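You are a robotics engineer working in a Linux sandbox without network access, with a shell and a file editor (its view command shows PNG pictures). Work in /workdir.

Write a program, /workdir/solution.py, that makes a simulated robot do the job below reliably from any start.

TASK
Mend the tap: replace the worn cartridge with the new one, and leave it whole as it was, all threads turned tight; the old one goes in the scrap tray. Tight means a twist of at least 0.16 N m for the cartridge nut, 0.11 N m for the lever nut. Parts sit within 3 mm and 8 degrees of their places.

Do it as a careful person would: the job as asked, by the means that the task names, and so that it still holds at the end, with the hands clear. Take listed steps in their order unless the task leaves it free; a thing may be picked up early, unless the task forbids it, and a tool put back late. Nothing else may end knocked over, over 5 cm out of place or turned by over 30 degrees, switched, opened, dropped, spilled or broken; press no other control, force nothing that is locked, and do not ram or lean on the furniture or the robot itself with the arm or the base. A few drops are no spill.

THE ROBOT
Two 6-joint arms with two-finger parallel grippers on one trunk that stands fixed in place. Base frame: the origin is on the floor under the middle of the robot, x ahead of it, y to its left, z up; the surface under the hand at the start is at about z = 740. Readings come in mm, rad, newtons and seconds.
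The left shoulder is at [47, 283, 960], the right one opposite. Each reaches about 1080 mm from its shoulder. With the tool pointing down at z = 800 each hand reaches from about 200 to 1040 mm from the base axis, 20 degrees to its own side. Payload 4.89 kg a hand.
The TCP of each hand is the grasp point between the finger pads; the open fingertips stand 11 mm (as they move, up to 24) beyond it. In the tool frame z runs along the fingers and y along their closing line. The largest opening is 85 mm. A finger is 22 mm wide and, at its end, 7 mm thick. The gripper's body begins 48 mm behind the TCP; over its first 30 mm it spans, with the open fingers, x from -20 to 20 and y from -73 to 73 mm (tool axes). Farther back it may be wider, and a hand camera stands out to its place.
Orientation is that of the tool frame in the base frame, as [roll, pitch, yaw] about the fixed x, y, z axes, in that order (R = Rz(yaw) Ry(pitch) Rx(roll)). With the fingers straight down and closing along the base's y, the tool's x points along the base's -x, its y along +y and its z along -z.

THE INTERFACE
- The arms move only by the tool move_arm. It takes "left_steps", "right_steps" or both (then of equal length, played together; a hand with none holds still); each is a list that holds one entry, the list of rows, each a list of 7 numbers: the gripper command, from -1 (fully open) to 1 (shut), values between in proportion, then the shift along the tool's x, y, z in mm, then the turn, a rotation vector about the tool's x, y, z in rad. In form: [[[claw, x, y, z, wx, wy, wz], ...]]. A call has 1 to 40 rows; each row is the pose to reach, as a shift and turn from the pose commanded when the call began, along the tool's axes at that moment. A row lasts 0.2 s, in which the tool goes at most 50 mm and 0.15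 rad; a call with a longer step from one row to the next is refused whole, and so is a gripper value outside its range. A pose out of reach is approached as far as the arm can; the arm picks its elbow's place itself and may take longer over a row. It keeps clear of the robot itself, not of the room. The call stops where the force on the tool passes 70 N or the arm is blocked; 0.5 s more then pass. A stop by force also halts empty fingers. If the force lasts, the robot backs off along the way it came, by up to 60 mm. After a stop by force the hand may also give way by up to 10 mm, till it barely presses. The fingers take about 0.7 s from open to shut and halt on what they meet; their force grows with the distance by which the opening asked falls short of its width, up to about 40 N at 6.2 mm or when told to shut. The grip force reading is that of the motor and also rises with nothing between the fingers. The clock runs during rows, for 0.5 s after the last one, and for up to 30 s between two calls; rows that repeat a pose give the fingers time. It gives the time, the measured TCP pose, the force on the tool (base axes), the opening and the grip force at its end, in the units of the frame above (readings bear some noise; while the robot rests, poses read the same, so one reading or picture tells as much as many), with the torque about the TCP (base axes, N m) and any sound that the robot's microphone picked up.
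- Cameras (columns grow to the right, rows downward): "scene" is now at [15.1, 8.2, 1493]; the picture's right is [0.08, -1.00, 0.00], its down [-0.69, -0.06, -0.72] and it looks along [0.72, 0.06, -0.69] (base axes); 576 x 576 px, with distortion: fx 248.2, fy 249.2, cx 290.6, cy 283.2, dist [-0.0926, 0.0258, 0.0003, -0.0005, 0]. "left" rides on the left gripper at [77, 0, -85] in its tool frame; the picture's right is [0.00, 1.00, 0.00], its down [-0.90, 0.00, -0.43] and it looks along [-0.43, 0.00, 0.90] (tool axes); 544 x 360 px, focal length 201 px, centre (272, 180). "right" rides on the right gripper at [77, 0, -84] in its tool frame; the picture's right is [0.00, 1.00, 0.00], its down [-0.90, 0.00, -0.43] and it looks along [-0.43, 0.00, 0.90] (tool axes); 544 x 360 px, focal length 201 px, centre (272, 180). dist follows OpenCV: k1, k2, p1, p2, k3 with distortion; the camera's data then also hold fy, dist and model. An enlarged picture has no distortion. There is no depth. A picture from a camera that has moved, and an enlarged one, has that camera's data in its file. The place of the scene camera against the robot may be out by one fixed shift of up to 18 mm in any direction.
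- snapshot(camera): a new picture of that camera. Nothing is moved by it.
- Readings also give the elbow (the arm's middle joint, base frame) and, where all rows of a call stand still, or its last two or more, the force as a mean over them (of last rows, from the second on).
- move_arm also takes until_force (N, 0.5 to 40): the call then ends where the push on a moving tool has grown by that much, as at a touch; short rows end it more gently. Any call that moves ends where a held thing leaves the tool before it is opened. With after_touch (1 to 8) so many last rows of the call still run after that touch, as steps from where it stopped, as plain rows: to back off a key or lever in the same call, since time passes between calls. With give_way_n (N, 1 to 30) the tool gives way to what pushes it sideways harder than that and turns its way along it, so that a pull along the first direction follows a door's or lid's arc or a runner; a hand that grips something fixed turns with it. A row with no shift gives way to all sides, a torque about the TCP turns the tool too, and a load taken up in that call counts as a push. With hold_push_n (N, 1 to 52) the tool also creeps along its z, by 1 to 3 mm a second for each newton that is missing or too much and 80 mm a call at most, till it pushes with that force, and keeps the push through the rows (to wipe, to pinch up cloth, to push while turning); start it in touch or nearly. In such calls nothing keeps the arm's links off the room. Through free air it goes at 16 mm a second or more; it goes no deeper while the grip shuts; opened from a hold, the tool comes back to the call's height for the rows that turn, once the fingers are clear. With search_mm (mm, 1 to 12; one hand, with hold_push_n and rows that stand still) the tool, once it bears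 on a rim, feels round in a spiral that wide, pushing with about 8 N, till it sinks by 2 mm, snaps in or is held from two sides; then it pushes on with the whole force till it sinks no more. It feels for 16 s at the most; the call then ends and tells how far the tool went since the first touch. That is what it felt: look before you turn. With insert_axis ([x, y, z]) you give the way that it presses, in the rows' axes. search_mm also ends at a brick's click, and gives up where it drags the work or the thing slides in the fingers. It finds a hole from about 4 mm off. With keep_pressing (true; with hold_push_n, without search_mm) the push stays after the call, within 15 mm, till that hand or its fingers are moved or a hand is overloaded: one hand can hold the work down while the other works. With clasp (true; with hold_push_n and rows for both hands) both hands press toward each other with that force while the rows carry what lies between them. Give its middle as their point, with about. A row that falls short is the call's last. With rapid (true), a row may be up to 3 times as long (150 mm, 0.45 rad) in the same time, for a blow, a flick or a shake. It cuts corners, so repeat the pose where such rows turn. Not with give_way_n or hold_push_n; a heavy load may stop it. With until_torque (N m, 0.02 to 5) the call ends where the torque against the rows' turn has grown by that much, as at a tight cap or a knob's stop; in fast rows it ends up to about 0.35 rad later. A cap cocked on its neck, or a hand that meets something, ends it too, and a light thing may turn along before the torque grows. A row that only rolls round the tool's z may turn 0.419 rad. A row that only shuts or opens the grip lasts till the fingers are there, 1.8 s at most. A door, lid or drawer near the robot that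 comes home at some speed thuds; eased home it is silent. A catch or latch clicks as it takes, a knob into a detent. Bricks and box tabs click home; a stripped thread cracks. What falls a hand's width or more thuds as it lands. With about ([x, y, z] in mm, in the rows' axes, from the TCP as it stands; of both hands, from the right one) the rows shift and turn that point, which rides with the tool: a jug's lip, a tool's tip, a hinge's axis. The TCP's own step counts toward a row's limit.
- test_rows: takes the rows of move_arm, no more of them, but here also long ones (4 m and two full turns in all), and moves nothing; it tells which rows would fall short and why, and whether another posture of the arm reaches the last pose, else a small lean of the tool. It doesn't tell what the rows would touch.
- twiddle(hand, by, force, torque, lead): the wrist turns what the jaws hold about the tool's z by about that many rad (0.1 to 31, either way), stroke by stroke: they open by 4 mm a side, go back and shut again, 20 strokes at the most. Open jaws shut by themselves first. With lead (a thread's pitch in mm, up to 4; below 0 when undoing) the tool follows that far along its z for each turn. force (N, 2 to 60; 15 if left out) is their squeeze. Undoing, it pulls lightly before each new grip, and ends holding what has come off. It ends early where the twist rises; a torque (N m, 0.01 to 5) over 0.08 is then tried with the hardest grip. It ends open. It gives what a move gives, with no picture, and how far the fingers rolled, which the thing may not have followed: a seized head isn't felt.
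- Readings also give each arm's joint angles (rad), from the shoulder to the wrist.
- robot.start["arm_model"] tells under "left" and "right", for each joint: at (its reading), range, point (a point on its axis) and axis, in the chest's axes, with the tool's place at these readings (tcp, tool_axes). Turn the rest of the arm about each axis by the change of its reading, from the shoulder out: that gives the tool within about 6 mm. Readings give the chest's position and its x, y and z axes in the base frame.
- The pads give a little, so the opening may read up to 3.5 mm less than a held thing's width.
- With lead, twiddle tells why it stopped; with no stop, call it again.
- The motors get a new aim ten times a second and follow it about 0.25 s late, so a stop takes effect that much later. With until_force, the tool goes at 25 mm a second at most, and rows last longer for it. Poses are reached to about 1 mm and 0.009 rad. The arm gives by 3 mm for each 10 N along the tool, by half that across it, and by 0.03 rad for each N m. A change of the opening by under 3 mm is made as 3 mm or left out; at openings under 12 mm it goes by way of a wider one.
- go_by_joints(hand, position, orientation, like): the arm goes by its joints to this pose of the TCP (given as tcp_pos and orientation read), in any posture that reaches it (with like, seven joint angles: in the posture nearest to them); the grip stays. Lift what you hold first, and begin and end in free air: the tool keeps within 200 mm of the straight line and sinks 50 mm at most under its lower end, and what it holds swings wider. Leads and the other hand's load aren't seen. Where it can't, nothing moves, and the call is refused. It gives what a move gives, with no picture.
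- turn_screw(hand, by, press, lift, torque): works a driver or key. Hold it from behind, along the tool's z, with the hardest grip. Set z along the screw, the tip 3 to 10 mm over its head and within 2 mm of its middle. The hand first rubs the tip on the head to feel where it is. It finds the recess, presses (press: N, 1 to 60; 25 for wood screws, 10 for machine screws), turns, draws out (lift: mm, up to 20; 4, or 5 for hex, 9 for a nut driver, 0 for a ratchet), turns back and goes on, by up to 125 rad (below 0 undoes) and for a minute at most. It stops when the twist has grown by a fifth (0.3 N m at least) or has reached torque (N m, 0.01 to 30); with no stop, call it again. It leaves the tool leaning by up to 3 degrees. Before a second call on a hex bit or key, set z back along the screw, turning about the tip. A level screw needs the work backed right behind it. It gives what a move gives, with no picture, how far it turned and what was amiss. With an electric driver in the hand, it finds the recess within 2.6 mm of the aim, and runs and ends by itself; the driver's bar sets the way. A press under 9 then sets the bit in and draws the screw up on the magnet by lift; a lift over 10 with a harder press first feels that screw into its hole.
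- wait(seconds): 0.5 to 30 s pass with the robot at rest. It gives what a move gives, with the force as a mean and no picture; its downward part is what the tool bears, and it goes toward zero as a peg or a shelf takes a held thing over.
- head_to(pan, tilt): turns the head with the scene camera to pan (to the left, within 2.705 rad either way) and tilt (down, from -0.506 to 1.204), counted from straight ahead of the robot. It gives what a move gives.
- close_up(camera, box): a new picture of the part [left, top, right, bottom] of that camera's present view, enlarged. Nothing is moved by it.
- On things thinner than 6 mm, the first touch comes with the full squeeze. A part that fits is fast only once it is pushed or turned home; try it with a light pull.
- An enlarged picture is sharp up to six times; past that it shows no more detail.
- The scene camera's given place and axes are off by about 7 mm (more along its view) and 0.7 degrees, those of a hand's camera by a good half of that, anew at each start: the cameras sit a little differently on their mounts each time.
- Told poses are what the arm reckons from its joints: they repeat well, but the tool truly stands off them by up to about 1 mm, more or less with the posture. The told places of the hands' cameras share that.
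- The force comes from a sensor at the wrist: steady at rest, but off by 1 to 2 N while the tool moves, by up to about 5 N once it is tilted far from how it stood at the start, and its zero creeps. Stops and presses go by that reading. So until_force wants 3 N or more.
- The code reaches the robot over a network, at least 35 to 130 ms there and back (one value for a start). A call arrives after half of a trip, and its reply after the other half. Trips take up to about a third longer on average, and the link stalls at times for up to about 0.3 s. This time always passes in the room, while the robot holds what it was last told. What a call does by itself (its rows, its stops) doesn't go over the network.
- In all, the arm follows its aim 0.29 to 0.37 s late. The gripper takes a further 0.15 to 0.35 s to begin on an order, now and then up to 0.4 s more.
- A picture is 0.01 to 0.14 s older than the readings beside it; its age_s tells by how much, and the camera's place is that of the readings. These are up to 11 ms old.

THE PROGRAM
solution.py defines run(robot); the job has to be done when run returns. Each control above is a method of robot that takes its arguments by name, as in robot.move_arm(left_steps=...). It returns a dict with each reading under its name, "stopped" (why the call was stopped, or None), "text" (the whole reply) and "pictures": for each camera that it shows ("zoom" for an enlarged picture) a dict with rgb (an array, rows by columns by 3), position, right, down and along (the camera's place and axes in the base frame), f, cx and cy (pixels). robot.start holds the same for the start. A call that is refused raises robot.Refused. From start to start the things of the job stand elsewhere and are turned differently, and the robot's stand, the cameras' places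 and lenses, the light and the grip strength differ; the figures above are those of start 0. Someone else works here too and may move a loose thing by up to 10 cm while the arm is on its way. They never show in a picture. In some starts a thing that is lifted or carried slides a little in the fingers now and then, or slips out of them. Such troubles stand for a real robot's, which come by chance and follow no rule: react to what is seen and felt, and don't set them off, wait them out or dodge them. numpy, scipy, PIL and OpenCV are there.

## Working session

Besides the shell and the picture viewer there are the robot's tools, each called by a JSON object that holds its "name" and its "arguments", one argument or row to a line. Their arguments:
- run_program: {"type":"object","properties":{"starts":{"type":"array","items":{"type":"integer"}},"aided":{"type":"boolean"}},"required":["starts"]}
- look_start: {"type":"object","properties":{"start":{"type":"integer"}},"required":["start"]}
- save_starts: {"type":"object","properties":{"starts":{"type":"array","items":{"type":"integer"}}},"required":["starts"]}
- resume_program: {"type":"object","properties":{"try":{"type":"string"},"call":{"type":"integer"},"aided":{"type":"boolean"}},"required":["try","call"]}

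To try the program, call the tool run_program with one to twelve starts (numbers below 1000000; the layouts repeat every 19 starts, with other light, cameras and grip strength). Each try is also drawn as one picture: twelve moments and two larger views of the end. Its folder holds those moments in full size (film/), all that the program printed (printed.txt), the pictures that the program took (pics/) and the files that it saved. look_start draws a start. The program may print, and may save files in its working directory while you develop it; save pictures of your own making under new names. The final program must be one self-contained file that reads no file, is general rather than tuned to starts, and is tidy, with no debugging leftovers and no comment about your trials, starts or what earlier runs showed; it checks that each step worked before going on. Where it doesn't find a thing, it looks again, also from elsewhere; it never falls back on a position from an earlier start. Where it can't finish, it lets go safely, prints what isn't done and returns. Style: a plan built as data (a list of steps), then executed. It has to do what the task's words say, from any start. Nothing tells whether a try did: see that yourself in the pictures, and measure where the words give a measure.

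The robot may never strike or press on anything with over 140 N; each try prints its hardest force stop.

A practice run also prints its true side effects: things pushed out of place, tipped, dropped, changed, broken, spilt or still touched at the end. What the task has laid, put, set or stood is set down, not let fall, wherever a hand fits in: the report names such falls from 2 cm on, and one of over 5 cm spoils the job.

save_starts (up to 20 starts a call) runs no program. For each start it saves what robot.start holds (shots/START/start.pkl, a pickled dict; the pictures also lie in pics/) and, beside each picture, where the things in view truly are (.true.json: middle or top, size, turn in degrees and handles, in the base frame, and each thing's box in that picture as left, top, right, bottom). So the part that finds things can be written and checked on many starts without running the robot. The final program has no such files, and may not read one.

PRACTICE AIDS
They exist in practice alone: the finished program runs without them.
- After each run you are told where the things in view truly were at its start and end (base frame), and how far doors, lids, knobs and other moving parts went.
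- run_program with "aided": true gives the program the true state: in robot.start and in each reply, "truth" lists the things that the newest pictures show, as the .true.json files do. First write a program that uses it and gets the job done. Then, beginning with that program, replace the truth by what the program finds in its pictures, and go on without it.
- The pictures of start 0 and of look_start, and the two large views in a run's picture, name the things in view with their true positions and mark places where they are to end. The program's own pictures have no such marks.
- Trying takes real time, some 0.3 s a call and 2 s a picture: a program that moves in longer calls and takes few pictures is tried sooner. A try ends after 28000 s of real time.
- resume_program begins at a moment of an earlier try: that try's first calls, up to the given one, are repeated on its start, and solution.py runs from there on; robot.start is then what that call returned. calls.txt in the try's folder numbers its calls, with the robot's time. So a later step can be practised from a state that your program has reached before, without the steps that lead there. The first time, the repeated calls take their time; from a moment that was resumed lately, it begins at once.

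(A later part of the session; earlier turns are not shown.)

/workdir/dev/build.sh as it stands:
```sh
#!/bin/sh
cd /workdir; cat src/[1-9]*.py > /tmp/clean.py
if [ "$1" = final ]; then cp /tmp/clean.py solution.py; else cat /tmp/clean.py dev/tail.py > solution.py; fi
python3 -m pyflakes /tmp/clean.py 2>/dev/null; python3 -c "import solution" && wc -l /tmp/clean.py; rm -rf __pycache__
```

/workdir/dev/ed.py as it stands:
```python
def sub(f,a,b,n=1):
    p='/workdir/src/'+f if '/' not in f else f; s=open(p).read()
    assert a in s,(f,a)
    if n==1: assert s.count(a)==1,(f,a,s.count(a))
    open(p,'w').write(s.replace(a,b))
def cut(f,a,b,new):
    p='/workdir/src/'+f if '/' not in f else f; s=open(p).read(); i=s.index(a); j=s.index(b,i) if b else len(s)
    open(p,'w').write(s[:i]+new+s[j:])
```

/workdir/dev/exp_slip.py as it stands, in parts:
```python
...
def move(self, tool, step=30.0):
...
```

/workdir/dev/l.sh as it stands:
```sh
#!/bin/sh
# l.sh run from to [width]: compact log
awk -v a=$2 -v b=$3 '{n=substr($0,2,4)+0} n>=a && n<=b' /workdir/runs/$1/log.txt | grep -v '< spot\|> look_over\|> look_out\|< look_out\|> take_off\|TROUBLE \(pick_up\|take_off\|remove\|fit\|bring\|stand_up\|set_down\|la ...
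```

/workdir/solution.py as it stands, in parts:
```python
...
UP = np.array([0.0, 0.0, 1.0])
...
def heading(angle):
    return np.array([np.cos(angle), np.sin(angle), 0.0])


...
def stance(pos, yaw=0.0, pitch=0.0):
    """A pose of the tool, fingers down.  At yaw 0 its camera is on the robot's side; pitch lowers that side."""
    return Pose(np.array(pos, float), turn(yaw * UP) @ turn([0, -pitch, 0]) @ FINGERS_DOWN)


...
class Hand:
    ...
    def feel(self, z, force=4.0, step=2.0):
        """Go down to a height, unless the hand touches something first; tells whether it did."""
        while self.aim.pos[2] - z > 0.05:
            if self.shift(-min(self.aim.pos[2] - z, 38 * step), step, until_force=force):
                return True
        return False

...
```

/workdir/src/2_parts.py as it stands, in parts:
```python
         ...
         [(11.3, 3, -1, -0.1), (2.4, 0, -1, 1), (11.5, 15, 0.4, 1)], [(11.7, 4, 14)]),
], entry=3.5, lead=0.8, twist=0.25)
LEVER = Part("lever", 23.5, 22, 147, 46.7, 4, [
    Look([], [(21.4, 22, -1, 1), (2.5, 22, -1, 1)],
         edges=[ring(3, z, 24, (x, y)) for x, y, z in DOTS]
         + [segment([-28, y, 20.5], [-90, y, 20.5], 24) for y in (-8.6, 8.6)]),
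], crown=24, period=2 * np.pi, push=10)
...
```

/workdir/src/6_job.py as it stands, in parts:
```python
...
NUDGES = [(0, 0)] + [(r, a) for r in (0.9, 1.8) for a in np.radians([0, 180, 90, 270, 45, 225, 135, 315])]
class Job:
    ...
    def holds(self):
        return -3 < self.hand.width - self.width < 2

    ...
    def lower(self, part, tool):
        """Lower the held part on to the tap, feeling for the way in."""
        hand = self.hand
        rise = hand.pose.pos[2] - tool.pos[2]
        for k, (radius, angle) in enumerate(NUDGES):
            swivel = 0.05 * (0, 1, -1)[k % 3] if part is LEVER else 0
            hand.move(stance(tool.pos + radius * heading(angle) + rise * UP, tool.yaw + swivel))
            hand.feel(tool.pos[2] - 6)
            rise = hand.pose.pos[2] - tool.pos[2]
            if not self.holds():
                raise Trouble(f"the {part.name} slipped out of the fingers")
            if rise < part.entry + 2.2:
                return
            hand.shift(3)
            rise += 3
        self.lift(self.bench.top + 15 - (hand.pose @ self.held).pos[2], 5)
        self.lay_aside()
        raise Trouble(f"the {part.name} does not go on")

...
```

```bash
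cd /workdir; dev/build.sh final; n=$(grep -n '> fit  *lever $' runs/033_start111/log.txt | head -1 | cut -d: -f2 | cut -c2-5); n=$(grep '> lower  *lever P' runs/033_start111/log.txt | head -1 | cut -c2-5); dev/l.sh 033_start111 $((n-12)) $((n+8)) 165 | grep -v '> travel\|> see_held'; echo ...; awk '/> lower +lever P/{f++} f==1&&/until_force/' runs/033_start111/log.txt | sed -E 's/.*-> \[([^]]*)\].* q ([-0-9.]+).*/\1 q\2/' | head -17 | tr '\n' '|'; echo; n=$(grep '> lower  *lever P' runs/033_start111/log.txt | tail -1 | cut -c2-5); dev/l.sh 033_start111 $((n-2)) $((n+5)) 165 | grep -v '> travel\|> see_held'
```

```text
1492 /tmp/clean.py
372 .7 -> [630.4, 370.4, 809.8] F [0.0, 0.4, -0.3] w 85.2 q -0.134 
373 .2 -> [630.4, 370.4, 810.0] F [0.1, 0.5, -0.5] w 85.2 q -0.134 
374 < recognise lever V374 P([630.32 370.15 739.7 ] y0.8 t0.0) = [P([630.41 370.38 739.7 ] y0.6 t0.0),0.80] 
375 .2 -> [630.5, 370.3, 808.9] F [0.1, 0.4, -0.5] w 67.2 q -0.134 
375 < close_in = P([630.41 370.38 765.11] y0.6 t0.0) 
376 .2 -> [630.4, 370.3, 808.9] F [0.3, 0.3, -0.4] w 67.2 q -0.143 
376 > reach_round lever P([630.41 370.38 765.11] y0.6 t0.0) 4
377 .13 {'until_force': 6} -> [630.6, 370.2, 765.1] F [0.1, 0.5, -0.5] w 67.2 q -0.143 
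377 > grip lever 46.70
378 .2 -> [630.5, 370.2, 765.2] F [-0.3, 0.6, -0.6] w 46.8 q -0.145 
378 > take lever P([ 0.22 0. 25.5 ] y-0.2 t0.3)
379 < fit_held lever V379 P([ 0.22 0. 25.5 ] y-0.2 t0.3) = [P([ 0.37 0.24 25.92] y-0.2 t0.2),0.75] 
379 < see_held = [P([ 0.37 0.24 25.92] y-0.2 t0.2),0.75,0.67] 
379 > lift 20
380 .4 -> [630.1, 370.1, 785.2] F [0.5, 0.5, -2.7] w 46.8 q -0.145 
381 .7 -> [630.0, 370.0, 950.3] F [0.4, 0.7, -2.5] w 46.8 q -0.143 
382 .8 -> [750.4, 200.5, 954.3] F [-0.3, 1.0, -2.1] w 46.8 q 0.129 
383 .2 -> [750.2, 200.5, 954.8] F [-0.1, 0.6, -2.1] w 46.8 q 0.129 
384 < fit_held lever V384 P([ 0.37 0.24 25.92] y-0.2 t0.2) = [P([ 0.77 0.24 25.76] y-0.2 t0.5),0.75] 
384 < see_held = [P([ 0.77 0.24 25.76] y-0.2 t0.5),0.75,0.16] 
384 < bring = P([750.29 200.47 912.2 ] y0.3 t0.3) 
384 > lower lever P([750.29 200.47 912.2 ] y0.3 t0.3)
385 .2 -> [750.3, 200.5, 954.8] F [-0.3, 0.9, -2.0] w 46.8 q 0.129 
386 .26 {'until_force': 4.0} -> [750.9, 200.3, 921.7] F [0.4, 0.6, -1.9] w 46.8 q 0.129  the force on the tool changed by as much as was asked; the commanded pose no
387 .3 -> [750.7, 200.3, 924.4] F [3.1, 0.2, -3.2] w 46.8 q 0.129 
388 .2 -> [751.2, 200.0, 925.0] F [1.0, 0.2, -2.5] w 46.8 q 0.173 
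389 .11 {'until_force': 4.0} -> [751.1, 200.1, 919.3] F [0.5, -0.2, -2.3] w 46.8 q 0.173  the force on the tool changed by as much as was asked; the commanded pose n
390 .3 -> [751.2, 200.3, 922.0] F [0.7, -2.3, -3.1] w 46.8 q 0.171 
391 .2 -> [751.0, 200.1, 922.5] F [7.2, -2.9, -4.3] w 46.8 q 0.082 
392 .10 {'until_force': 4.0} -> [751.0, 200.1, 921.8] F [3.8, -2.7, -4.1] w 46.8 q 0.082  the force on the tool changed by as much as was asked; the commanded pose n
...
750.9, 200.3, 921.7 q0.129|751.1, 200.1, 919.3 q0.173|751.0, 200.1, 921.8 q0.082|750.5, 200.5, 925.0 q0.124|751.0, 200.1, 927.1 q0.173|751.0, 200.5, 928.5 q0.077|750.2, 200.2, 928.5 q0.124|749.6, 201.4, 929.8 q0.176|750.8, 199.6, 928.3 q0.079|751.6, 200.2, 927.6 q0.127|748.7, 200.8, 930.2 q0.173|750.0, 202.5, 930.2 q0.084|750.8, 199.5, 928.0 q0.126|751.1, 200.1, 927.7 q0.171|749.5, 199.7, 929.6 q0.082|748.8, 202.0, 930.3 q0.124|751.2, 199.9, 927.7 q0.173|
459 .8 -> [750.6, 201.1, 954.2] F [-0.5, 0.7, -1.7] w 46.8 q 0.126 
460 .2 -> [750.6, 200.9, 954.9] F [-0.4, 0.3, -1.9] w 46.8 q 0.126 
461 < fit_held lever V461 P([-0.17 0.17 25.46] y-0.2 t0.2) = [P([ 0.08 0.24 25.33] y-0.2 t0.2),0.75] 
461 < see_held = [P([ 0.08 0.24 25.33] y-0.2 t0.2),0.75,0.13] 
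461 < bring = P([750.38 200.44 912. ] y0.2 t0.3) 
461 > lower lever P([750.38 200.44 912. ] y0.2 t0.3)
462 .2 -> [750.7, 199.8, 954.2] F [-0.7, 0.5, -1.9] w 46.8 q 0.126 
463 .26 {'until_force': 4.0} -> [750.9, 199.8, 911.9] F [-0.6, 0.5, 0.4] w 46.8 q 0.126  the force on the tool changed by as much as was asked; the commanded pose no
463 > press 912.00 10
464 .9 {'until_force': 10} -> [750.9, 199.8, 911.9] F [-0.2, 0.7, 0.5] w 46.8 q 0.126  the force on the tool changed by as much as was asked; the commanded pose now 
465 .3 -> [750.9, 199.8, 911.8] F [-2.0, 0.9, 5.9] w 46.8 q 0.126 
466 .3 -> [750.9, 199.8, 911.8] F [-3.5, 1.3, 11.8] w 46.8 q 0.126 
```

```bash
cd /workdir; for d in runs/033_* runs/027_*; do echo -n "$(basename $d | sed s/start//): "; python3 - $d <<'EOF'
import re,sys
cur=None; out=[]
for l in open(sys.argv[1]+'/log.txt'):
    m=re.search(r'> lower +(.*?) P',l)
    if m: cur=[m[1][:5]+m[1][-1],0]; out.append(cur)
    elif cur and re.search(r'> (press|screw_on|let_go|lift|take_stock)',l): cur=None
    elif cur and 'until_force' in l: cur[1]+=1
print(' '.join(f'{a}:{b}' for a,b in out if b>1),end='; ')
EOF
done
```

```text
033_111: leverr:17; 033_118: ; 033_119: ; 033_122: cartrt:3 dome r:3; 033_123: ; 033_124: ; 033_125: cartrt:3 leverr:9; 033_126: cartrt:3; 027_110: leverr:2; 027_111: ; 027_112: ; 027_113: cartrt:3; 027_114: cartrt:3; 027_115: ; 027_116: ; 027_117: ; 027_118: leverr:10; 027_119: leverr:2; 027_120: ; 027_121: cartrt:4 dome r:2 leverr:2; 
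```

```bash
cd /workdir; cat > dev/low.py <<'EOF'
import re,sys,glob
for d in sorted(sum([glob.glob(f'/workdir/runs/{r}_*') for r in sys.argv[1:]],[])):
    cur=None; out=[]
    for l in open(d+'/log.txt'):
        m=re.search(r'> lower +(.*?) P\(\[(.*?)\]',l)
        if m: cur=[m[1],[float(x) for x in m[2].split()],[]]; out.append(cur)
        elif cur and re.search(r'> (press|screw_on|let_go|lift|take_stock)',l): cur=None
        elif cur and 'until_force' in l:
            p=eval(re.search(r'-> (\[.*?\])',l)[1]); F=eval(re.search(r' F (\[.*?\])',l)[1]); cur[2].append(f'{p[2]-cur[1][2]:.1f}({p[0]-cur[1][0]:.1f},{p[1]-cur[1][1]:.1f})')
    for a,_,b in out:
        if len(b)>1: print(d[-12:],a,' '.join(b[:10]))
EOF
python3 dev/low.py 033 027 026 021 | cut -c1-200
```

```text
/021_start12 dome cover 20.9(-0.6,-0.1) 1.3(0.8,0.0)
/021_start12 lever nut 8.5(-0.2,-0.7) 2.8(0.3,-0.2)
/021_start14 lever 15.4(-0.3,-0.3) 16.4(0.2,0.2) 16.0(-0.0,-0.5) 17.6(-0.1,1.4) 15.9(-0.0,-0.1) 17.1(0.6,-0.2) 4.8(-0.1,-0.1) 7.8(-0.7,-0.1) 11.5(-0.0,-0.2) 1.8(0.7,-0.6)
/021_start15 lever 8.5(0.5,0.2) 0.0(0.7,0.3)
/021_start19 cartridge nut 8.8(0.6,0.3) 4.7(0.4,-0.2)
/021_start21 lever 13.3(0.8,-0.4) 14.9(0.5,-0.6) 17.0(-0.6,0.4) 17.8(-0.8,1.8) 16.0(0.5,-0.9) 15.9(0.4,-0.4) 16.0(0.1,-0.1) 17.7(-1.2,0.3) -0.1(0.8,-0.6)
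s/021_start7 lever 10.6(0.3,0.1) 0.2(0.9,-0.2)
026_start106 dome cover 20.9(0.5,0.7) 1.4(0.1,-0.0)
027_start110 lever 8.4(0.3,-0.5) 0.0(0.4,-0.5)
027_start113 cartridge nut 9.1(0.1,-0.2) 9.0(0.5,-0.2) 4.8(-0.8,0.3)
027_start114 cartridge nut 13.3(-0.1,-0.1) 9.0(0.8,0.0) 5.0(-0.3,0.1)
027_start118 lever 14.8(1.0,0.2) 15.3(1.1,-0.2) 17.8(-1.2,0.4) 16.7(0.1,0.5) 16.7(0.1,-0.2) 15.2(0.9,0.2) 17.9(-1.2,-0.8) 17.0(-0.4,1.0) 15.6(0.8,-0.7) -0.2(1.0,0.0)
027_start119 lever 11.4(1.0,-0.1) 0.2(0.7,-0.3)
027_start121 cartridge nut 8.6(0.3,0.4) 9.0(0.1,-0.3) 9.0(-0.4,-0.3) 4.3(-0.5,0.4)
027_start121 dome cover 16.6(0.2,-0.9) 1.2(0.1,0.1)
027_start121 lever 8.9(0.6,0.1) -0.3(0.7,-0.2)
033_start111 lever 9.5(0.6,-0.2) 7.1(0.8,-0.4) 9.6(0.7,-0.4) 12.8(0.2,0.0) 14.9(0.7,-0.4) 16.3(0.7,0.0) 16.3(-0.1,-0.3) 17.6(-0.7,0.9) 16.1(0.5,-0.9) 15.4(1.3,-0.3)
033_start122 cartridge nut 13.8(1.0,0.4) 14.0(0.9,0.3) 5.1(-0.8,0.4)
033_start122 dome cover 20.4(0.4,0.1) 20.3(0.9,-0.6) 1.8(-0.5,0.3)
033_start125 cartridge nut 8.9(0.4,0.4) 8.3(0.5,-0.5) 5.0(-0.5,0.3)
033_start125 lever 12.3(0.2,-0.1) 15.4(0.5,0.2) 14.9(0.0,0.3) 14.3(0.2,0.1) 16.0(0.0,-0.6) 14.7(0.2,0.1) 16.9(-0.7,0.4) 16.6(-0.6,0.5) 0.3(0.3,-0.5)
033_start126 cartridge nut 9.0(0.3,0.2) 8.9(0.5,0.2) 4.6(-0.4,0.4)
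```

```bash
cd /workdir/dev; python3 - <<'EOF'
from ed import *
J='6_job.py'
cut(J,'''        rise = hand.pose.pos[2] - tool.pos[2]
        for k, (radius, angle)''','''            rise = hand.pose.pos[2] - tool.pos[2]
            if not self.holds():''','''        rise = hand.pose.pos[2] - tool.pos[2]
        force, swivel = (part.push, 0.05) if part is LEVER else (4, 0)      # its square socket binds on the stem
        for k, (radius, angle) in enumerate(NUDGES):
            hand.move(stance(tool.pos + radius * heading(angle) + rise * UP, tool.yaw + swivel * (0, 1, -1)[k % 3]))
            hand.feel(tool.pos[2] - 6, force)
''')
sub('2_parts.py','lead=0.8, twist=0.25','lead=0.8, twist=0.27')
EOF
cd ..; sed -n '/def lower/,/def press/p' src/6_job.py; dev/build.sh; cat dev/exp_slip.py >> solution.py
```

```text
    def lower(self, part, tool):
        """Lower the held part on to the tap, feeling for the way in."""
        hand = self.hand
        rise = hand.pose.pos[2] - tool.pos[2]
        force, swivel = (part.push, 0.05) if part is LEVER else (4, 0)      # its square socket binds on the stem
        for k, (radius, angle) in enumerate(NUDGES):
            hand.move(stance(tool.pos + radius * heading(angle) + rise * UP, tool.yaw + swivel * (0, 1, -1)[k % 3]))
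            hand.feel(tool.pos[2] - 6, force)
            rise = hand.pose.pos[2] - tool.pos[2]
            if not self.holds():
                raise Trouble(f"the {part.name} slipped out of the fingers")
            if rise < part.entry + 2.2:
                return
            hand.shift(3)
            rise += 3
        self.lift(self.bench.top + 15 - (hand.pose @ self.held).pos[2], 5)
        self.lay_aside()
        raise Trouble(f"the {part.name} does not go on")

    def press(self, z, force):
1492 /tmp/clean.py
```

{"name": "run_program", "arguments": {
  "starts": [105,108,109,127,128,129],
  "aided": true
}}

```text
start 105: the program ran to its end; ended at 940 s after 745 calls; force stops 0; side effects: none; picture: runs/034_start105/film.png
truly, at the start (base frame, mm): new cartridge middle [687.0, 73.0, 778.0], turned 106.0 degrees; mixer lever middle [814.0, 150.0, 898.0], turned -90.0 degrees; dome cover middle [850.0, 150.0, 870.0], turned -90.0 degrees; lever nut middle [850.0, 150.0, 916.0], turned -90.0 degrees; scrap top [860.0, -130.0, 744.0], turned -90.0 degrees
truly, at the end (base frame, mm): new cartridge middle [716.0, -53.0, 752.0], turned 1.0 degrees; mixer lever middle [684.0, 310.0, 751.0], turned -90.0 degrees; cartridge nut middle [770.0, 430.0, 748.0], turned 175.0 degrees; dome cover middle [679.0, -40.0, 754.0], turned -91.0 degrees; lever nut middle [834.0, 341.0, 747.0], turned 39.0 degrees; worn cartridge middle [855.0, -128.0, 782.0], turned -120.0 degrees; scrap top [860.0, -130.0, 744.0], turned -90.0 degrees
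pull off the dome cover: (injected)
unscrew the cartridge nut: (injected)
push in the new cartridge: (injected)
push in the new cartridge: the grip on the new cartridge failed
push in the new cartridge: the fingers did not get round the new cartridge
push in the new cartridge: the fingers did not get round the new cartridge
push in the new cartridge: the fingers did not get round the new cartridge
push in the new cartridge: the fingers did not get round the new cartridge
push in the new cartridge: the fingers did not get round the new cartridge
push in the new cartridge: the fingers did not get round the new cartridge
Not done: push in the new cartridge; screw the cartridge nut tight; press on the dome cover; put on the lever; screw the lever nut tight
t 939.5 calls 745

start 108: the program ran to its end; ended at 2134 s after 2190 calls; force stops 0; side effects: mx worn was dropped, not set down; picture: runs/034_start108/film.png
truly, at the start (base frame, mm): new cartridge middle [957.0, 122.0, 778.0], turned -23.0 degrees; mixer lever middle [814.0, 200.0, 898.0], turned -90.0 degrees; dome cover middle [850.0, 200.0, 870.0], turned -90.0 degrees; lever nut middle [850.0, 200.0, 916.0], turned -90.0 degrees; scrap top [700.0, 109.0, 744.0], turned 35.0 degrees; scrap tray middle [700.0, 109.0, 754.0], turned 35.0 degrees
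truly, at the end (base frame, mm): new cartridge middle [957.0, 122.0, 778.0], turned -23.0 degrees; mixer lever middle [675.0, 350.0, 751.0], turned -90.0 degrees; cartridge nut middle [612.0, 257.0, 748.0], turned 65.0 degrees; dome cover middle [761.0, 470.0, 754.0], turned -91.0 degrees; lever nut middle [831.0, 390.0, 747.0], turned -74.0 degrees; worn cartridge middle [796.0, 173.0, 796.0], turned -55.0 degrees; scrap top [700.0, 109.0, 744.0], turned 35.0 degrees
unscrew the lever nut: the hand was stopped on its way
unscrew the cartridge nut: (injected)
put the worn cartridge in the scrap tray: (injected)
put the worn cartridge in the scrap tray: the worn cartridge is no longer where it was seen
put the worn cartridge in the scrap tray: the fingers did not get round the worn cartridge
put the worn cartridge in the scrap tray: the worn cartridge is no longer where it was seen
put the worn cartridge in the scrap tray: the grip on the worn cartridge failed
put the worn cartridge in the scrap tray: the fingers did not get round the worn cartridge
put the worn cartridge in the scrap tray: the grip on the worn cartridge failed
put the worn cartridge in the scrap tray: there is no room for the hand at the worn cartridge
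Not done: put the worn cartridge in the scrap tray; push in the new cartridge; screw the cartridge nut tight; press on the dome cover; put on the lever; screw the lever nut tight
t 2133.8 calls 2190

start 109: the program ran to its end; ended at 1384 s after 1153 calls; force stops 0; side effects: none; picture: runs/034_start109/film.png
truly, at the start (base frame, mm): new cartridge middle [763.0, 18.0, 778.0], turned -93.0 degrees; mixer lever middle [614.0, 100.0, 898.0], turned -90.0 degrees; dome cover middle [650.0, 100.0, 870.0], turned -90.0 degrees; lever nut middle [650.0, 100.0, 916.0], turned -90.0 degrees; scrap top [547.0, -100.0, 744.0], turned 111.0 degrees; scrap tray middle [547.0, -100.0, 754.0], turned 111.0 degrees
truly, at the end (base frame, mm): new cartridge middle [606.0, -63.0, 752.0], turned -163.0 degrees; mixer lever middle [513.0, 269.0, 751.0], turned -90.0 degrees; cartridge nut middle [760.0, 279.0, 748.0], turned 18.0 degrees; dome cover middle [590.0, 379.0, 754.0], turned 34.0 degrees; lever nut middle [649.0, 289.0, 747.0], turned 44.0 degrees; worn cartridge middle [550.0, -97.0, 782.0], turned -33.0 degrees; scrap top [550.0, -96.0, 744.0], turned 107.0 degrees
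unscrew the lever nut: (injected)
lift off the lever: (injected)
pull off the dome cover: (injected)
pull off the dome cover: the dome cover is no longer where it was seen
unscrew the cartridge nut: the cartridge nut slipped out of the fingers
unscrew the cartridge nut: (injected)
unscrew the cartridge nut: the hand was stopped on its way
unscrew the cartridge nut: the cartridge nut is no longer where it was seen
put the worn cartridge in the scrap tray: (injected)
push in the new cartridge: (injected)
push in the new cartridge: the grip on the new cartridge failed
push in the new cartridge: the fingers did not get round the new cartridge
push in the new cartridge: the fingers did not get round the new cartridge
push in the new cartridge: the fingers did not get round the new cartridge
push in the new cartridge: the fingers did not get round the new cartridge
push in the new cartridge: the grip on the new cartridge failed
push in the new cartridge: the grip on the new cartridge failed
Not done: push in the new cartridge; screw the cartridge nut tight; press on the dome cover; put on the lever; screw the lever nut tight
t 1383.9 calls 1153

start 127: the program ran to its end; ended at 1048 s after 617 calls; force stops 0; side effects: none; picture: runs/034_start127/film.png
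truly, at the start (base frame, mm): new cartridge middle [957.0, 122.0, 778.0], turned -23.0 degrees; mixer lever middle [814.0, 200.0, 898.0], turned -90.0 degrees; dome cover middle [850.0, 200.0, 870.0], turned -90.0 degrees; lever nut middle [850.0, 200.0, 916.0], turned -90.0 degrees; scrap top [700.0, 109.0, 744.0], turned 35.0 degrees
truly, at the end (base frame, mm): new cartridge middle [850.0, 200.0, 880.0], turned -1.0 degrees; mixer lever middle [815.0, 200.0, 898.0], turned -91.0 degrees; dome cover middle [850.0, 200.0, 870.0], turned -91.0 degrees; lever nut middle [850.0, 200.0, 916.0], turned -156.0 degrees; worn cartridge middle [700.0, 107.0, 782.0], turned -105.0 degrees; scrap top [700.0, 109.0, 744.0], turned 35.0 degrees
unscrew the lever nut: (injected)
push in the new cartridge: (injected)
screw the cartridge nut tight: (injected)
The tap is mended.
t 1048.2 calls 617

start 128: the program ran to its end; ended at 1746 s after 1212 calls; force stops 0; side effects: none; picture: runs/034_start128/film.png
truly, at the start (base frame, mm): new cartridge middle [763.0, 18.0, 778.0], turned -93.0 degrees; mixer lever middle [614.0, 100.0, 898.0], turned -90.0 degrees; dome cover middle [650.0, 100.0, 870.0], turned -90.0 degrees; lever nut middle [650.0, 100.0, 916.0], turned -90.0 degrees; scrap top [547.0, -100.0, 744.0], turned 111.0 degrees; scrap tray middle [547.0, -100.0, 754.0], turned 111.0 degrees
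truly, at the end (base frame, mm): new cartridge middle [650.0, 100.0, 880.0], turned 89.0 degrees; mixer lever middle [615.0, 100.0, 898.0], turned -91.0 degrees; dome cover middle [650.0, 100.0, 870.0], turned -95.0 degrees; lever nut middle [650.0, 100.0, 916.0], turned 155.0 degrees; worn cartridge middle [546.0, -101.0, 782.0], turned -120.0 degrees; scrap top [547.0, -100.0, 744.0], turned 111.0 degrees
lift off the lever: (injected)
lift off the lever: the lever is no longer where it was seen
lift off the lever: the lever is no longer where it was seen
lift off the lever: the lever is no longer where it was seen
lift off the lever: the lever is no longer where it was seen
push in the new cartridge: (injected)
push in the new cartridge: the new cartridge is no longer where it was seen
push in the new cartridge: the new cartridge did not come to stand where it should
push in the new cartridge: the arm fell short
push in the new cartridge: the hand was stopped on its way
screw the cartridge nut tight: (injected)
screw the cartridge nut tight: the grip on the cartridge nut failed
The tap is mended.
t 1745.7 calls 1212

start 129: the program ran to its end; ended at 508 s after 902 calls; force stops 0; side effects: none; picture: runs/034_start129/film.png
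truly, at the start (base frame, mm): new cartridge middle [563.0, 15.0, 778.0], turned -97.0 degrees; mixer lever middle [664.0, 100.0, 898.0], turned -90.0 degrees; dome cover middle [700.0, 100.0, 870.0], turned -90.0 degrees; lever nut middle [700.0, 100.0, 916.0], turned -90.0 degrees; scrap top [664.0, -148.0, 744.0], turned -108.0 degrees
truly, at the end (base frame, mm): new cartridge middle [563.0, 15.0, 778.0], turned -97.0 degrees; mixer lever middle [554.0, 294.0, 751.0], turned 156.0 degrees; cartridge nut middle [700.0, 100.0, 869.0], turned -90.0 degrees; dome cover middle [700.0, 100.0, 870.0], turned -90.0 degrees; lever nut middle [692.0, 289.0, 747.0], turned 42.0 degrees; worn cartridge middle [700.0, 100.0, 880.0], turned -90.0 degrees; scrap top [664.0, -148.0, 744.0], turned -108.0 degrees
lift off the lever: (injected)
lift off the lever: the lever was not found
lift off the lever: the lever was not found
lift off the lever: the lever was not found
lift off the lever: the lever was not found
lift off the lever: the lever was not found
lift off the lever: the lever was not found
lift off the lever: the lever was not found
Not done: lift off the lever; pull off the dome cover; unscrew the cartridge nut; put the worn cartridge in the scrap tray; push in the new cartridge; screw the cartridge nut tight; press on the dome cover; put on the lever; screw the lever nut tight
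t 507.6 calls 902
```

```bash
cd /workdir; ls; ls dev; wc -l src/*; cat dev/build.sh
```

```text
dev
log.txt
pics
runs
shots
solution.py
src
src_021
src_024
src_027
start0
base.py
build.sh
c1.py
c2.py
c3.py
e1.py
e2.py
ed.py
exp_drop.py
exp_flip.py
exp_measure.py
exp_nut.py
exp_slip.py
exp_thread.py
hand0.py
l.sh
last.sh
layouts.json
low.py
mont.py
pm.py
solution_017.py
sum.py
t_hand.py
t_lib.py
tail.py
tw.py
v_lib.py
x.sh
   90 src/1_head.py
  115 src/2_parts.py
  321 src/3_vision.py
  179 src/4_hand.py
  101 src/5_bench.py
  686 src/6_job.py
 1492 total
#!/bin/sh
cd /workdir; cat src/[1-9]*.py > /tmp/clean.py
if [ "$1" = final ]; then cp /tmp/clean.py solution.py; else cat /tmp/clean.py dev/tail.py > solution.py; fi
python3 -m pyflakes /tmp/clean.py 2>/dev/null; python3 -c "import solution" && wc -l /tmp/clean.py; rm -rf __pycache__
```

```bash
cd /workdir; cat src/1_head.py src/2_parts.py
```

```text
"""Change the cartridge of a mixer tap.

One hand does the work.  It finds the tap, calibrates its own camera on it, strips
it, swaps the cartridge and builds it up again.  Lengths are in mm, angles in rad.
"""
from dataclasses import dataclass

import cv2
import numpy as np
from scipy.optimize import least_squares
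from scipy.spatial.transform import Rotation

UP = np.array([0.0, 0.0, 1.0])
QUARTER = np.pi / 2
ROUND = np.radians(np.arange(0, 360, 15))
FINGERS_DOWN = np.diag([-1.0, 1.0, -1.0])


class Trouble(Exception):
    """A step did not work out; it may be tried again."""


# ---------------------------------------------------------------- geometry

def turn(vector):
    return Rotation.from_rotvec(vector).as_matrix()


def turn_vector(matrix):
    return Rotation.from_matrix(matrix).as_rotvec()


def wrap(angle, period=2 * np.pi):
    return (angle + period / 2) % period - period / 2


def heading(angle):
    return np.array([np.cos(angle), np.sin(angle), 0.0])


def ring(radius, z, count=16, centre=(0, 0)):
    a = np.arange(count) * 2 * np.pi / count
    return np.c_[centre[0] + radius * np.cos(a), centre[1] + radius * np.sin(a), np.full(count, z)]


def segment(start, end, count=8):
    return np.linspace(start, end, count).astype(float)


@dataclass
class Pose:
    pos: np.ndarray
    rot: np.ndarray

    def __call__(self, points):
        return np.asarray(points) @ self.rot.T + self.pos

    def __matmul__(self, other):
        return Pose(self(other.pos), self.rot @ other.rot)

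    def inverse(self):
        return Pose(-self.pos @ self.rot, self.rot.T)

    @property
    def yaw(self):
        return np.arctan2(-self.rot[0, 1], self.rot[1, 1])

    @property
    def quarters(self):
        """By how many quarter turns its z axis is tipped from the vertical."""
        return round(np.arccos(np.clip(self.rot[2, 2], -1, 1)) / QUARTER)

    def raised(self, rise):
        return Pose(self.pos + rise * UP, self.rot)


def upright(pos, yaw=0.0):
    return Pose(np.array(pos, float), turn(yaw * UP))


def within(points, pose, size):
    """Whether points lie over an oblong."""
    return (np.abs(pose.inverse()(points)[..., :2]) < np.array(size) / 2).all(-1)


def stance(pos, yaw=0.0, pitch=0.0):
    """A pose of the tool, fingers down.  At yaw 0 its camera is on the robot's side; pitch lowers that side."""
    return Pose(np.array(pos, float), turn(yaw * UP) @ turn([0, -pitch, 0]) @ FINGERS_DOWN)


# ---------------------------------------------------------------- the parts

@dataclass
class Look:
    """How a part looks from above in one way of resting."""
    patches: list           # (colour, points), from the ground under its middle; if it lies, x runs towards its top
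    rims: list              # (radius, z, least, most cosine towards the eye): round edges
    walls: list = ()        # (radius, from z, to z): cylinders seen in outline
    edges: list = ()        # polylines that turn with the part


@dataclass(eq=False)
class Part:
    """A part in its own frame: origin in the middle of its foot, z along its axis."""
    name: str
    radius: float
    height: float
    seat: float             # height of its foot over the table when it is fitted
    width: float            # across the place where it is gripped
    tips: float             # height of the fingertips over its foot when it is gripped
    looks: list             # upright, on its side, upside down
    crown: float = 0.0      # the opening at which the fingertips stand on its top
    period: float = 0.0     # turn after which it looks the same; 0 if it is round
    entry: float = 0.0      # how far above its seat a light push leaves it
    push: float = 0.0       # force with which it is pressed home
    lead: float = 0.0       # pitch of its thread
    twist: float = 0.0      # torque to which it is tightened

    @property
    def middle(self):
        return np.array([-30 if self is LEVER else 0, 0, self.height / 2])

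    @property
    def span(self):
        """Half the size of a picture that shows it whole."""
        return 80 if self is LEVER else max(self.radius, self.height / 2) + 14

    @property
    def columns(self):
        """Cylinders along its z that enclose it: (points on their axes, radius)."""
        return [(segment([0, 0, 0], self.height * UP, 5), self.radius)] + ([(HANDLE, 11)] if self is LEVER else [])

    def across(self, pose):
        """Its width where it is gripped at a pose."""
        return 2 * self.radius if pose.quarters else self.width

    def tallness(self, pose):
        return 2 * self.radius if pose.quarters == 1 else self.height

    def resting(self, place, yaw=0.0, quarters=0):
        """Its pose with its middle over a place, tipped by some quarter turns."""
        rot = turn([0, quarters * QUARTER, 0])
        height = self.radius if quarters % 2 else self.height / 2
        return upright(place, yaw) @ Pose(height * UP - rot @ UP * self.height / 2, rot)


DOTS = np.array([[-34.0, 4.0, 21.2], [-34.0, -4.0, 21.2]])     # the lever's red and blue dot
HANDLE = segment([-30, 0, 21], [-88, 0, 21], 5)
STEM = [[4, 4], [-4, 4], [-4, -4], [4, -4]]


def oblong(length, width, z):
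    """Points round a level oblong."""
    corners = np.c_[np.sign(STEM) * [length / 2, width / 2], np.full(4, z)]
    return np.concatenate([segment(a, b, 5)[1:] for a, b in zip(corners, np.roll(corners, 1, 0))])


def cartridge(name, body):
    return Part(name, 12.5, 76, 102, 8, 47, [
        Look([(body, ring(11, 30)), ("brass", segment([0, 0, 50], [0, 0, 70])), ("other", ring(7, 44)),
              ("ground", ring(30, 0))],
             [(12.4, 29.7, -0.2, 1), (9, 44.2, -0.4, 1), (9, 30, 0.3, 1), (12.5, 6.5, 0.4, 1)], [(12.5, 5, 29)]),
        Look([(body, ring(6, 16, 8, (-18, 0))), ("brass", segment([11, 0, 13], [33, 0, 13])),
              ("other", segment([-34, 0, 13], [2, 0, 13])), ("ground", oblong(86, 34, 13))],
             [(12.4, 29.7, 0.2, 1), (9, 44.2, 0.2, 1)], [(12.5, 3, 29), (9, 33, 43), (2.4, 65, 75)]),
    ], period=QUARTER, entry=26, push=40)


LEVER_NUT = Part("lever nut", 12, 15, 169, 23.7, 2, [
    Look([("black", np.r_[ring(4, 15, 8), ring(9, 15)]), ("ground", np.r_[ring(22, 0), ring(27, 0)])],
         [(11.3, 15, -1, -0.1), (2.4, 15, -1, 1), (11.5, 3, 0.4, 1)], [(11.7, 4, 14)]),
    Look([("black", oblong(10, 19, 12)), ("ground", oblong(24, 32, 12))],
         [(11.4, 15, 0.1, 1), (11.4, 3, 0.1, 1), (9, 0, 0.1, 1)], [(11.7, 4, 14)]),
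    Look([("black", np.r_[ring(4, 15, 8), ring(9, 15)]), ("ground", ring(22, 0))],
         [(11.3, 3, -1, -0.1), (2.4, 0, -1, 1), (11.5, 15, 0.4, 1)], [(11.7, 4, 14)]),
], entry=3.5, lead=0.8, twist=0.27)
LEVER = Part("lever", 23.5, 22, 147, 46.7, 4, [
    Look([], [(21.4, 22, -1, 1), (2.5, 22, -1, 1)],
         edges=[ring(3, z, 24, (x, y)) for x, y, z in DOTS]
         + [segment([-28, y, 20.5], [-90, y, 20.5], 24) for y in (-8.6, 8.6)]),
], crown=24, period=2 * np.pi, push=10)
DOME = Part("dome cover", 24.5, 28, 116, 48.9, 7, [
    Look([("dark", ring(5, 28)), ("other", np.r_[ring(13, 28), ring(17, 28)]), ("light", ring(14, 28)),
          ("ground", ring(36, 0))], [(10.1, 28, -1, 1)]),
    Look([("steel", oblong(16, 26, 40)), ("ground", oblong(46, 60, 25))],
         [(24.5, 0, 0.1, 1)], [(24.5, 1, 20)]),
    Look([("steel", ring(19, 26)), ("ground", ring(32, 20))],
         [(24.5, 0, -1, 1), (22, 0, -1, 1), (10.1, 28, -1, -0.2)]),
], crown=24, entry=3, push=47)
CARTRIDGE_NUT = Part("cartridge nut", 21, 16, 121, 41.3, 2, [
    Look([("brass", np.r_[ring(12, 16), ring(18, 16)]), ("plain", ring(5, 16)), ("ground", ring(32, 0))],
         [(20.2, 16, -1, 1), (9.5, 16, -1, 1)]),
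    Look([("brass", oblong(11, 34, 25)), ("ground", oblong(36, 52, 21))],
         [(20.4, 16, 0.1, 1), (20.4, 0, 0.1, 1)], [(20.8, 1, 15)]),
    Look([("brass", np.r_[ring(13, 10), ring(18, 16)]), ("plain", ring(5, 2)), ("ground", ring(32, 0))],
         [(20.2, 0, -1, 1), (17.5, 0, -1, 1), (9.5, 16, -1, -0.2)]),
], crown=24, entry=5, lead=1.5, twist=0.32)
WORN = cartridge("worn cartridge", "grey")
NEW = cartridge("new cartridge", "blue")

BOARD_SIZE, BOARD_HEIGHT = (140, 180), 16
TRAY_SIZE, TRAY_FLOOR, TRAY_HEIGHT = (94, 124), 4, 28
BODY_HEIGHT, SPOUT_HEIGHT, SPOUT_LENGTH = 131, 95, 135
```

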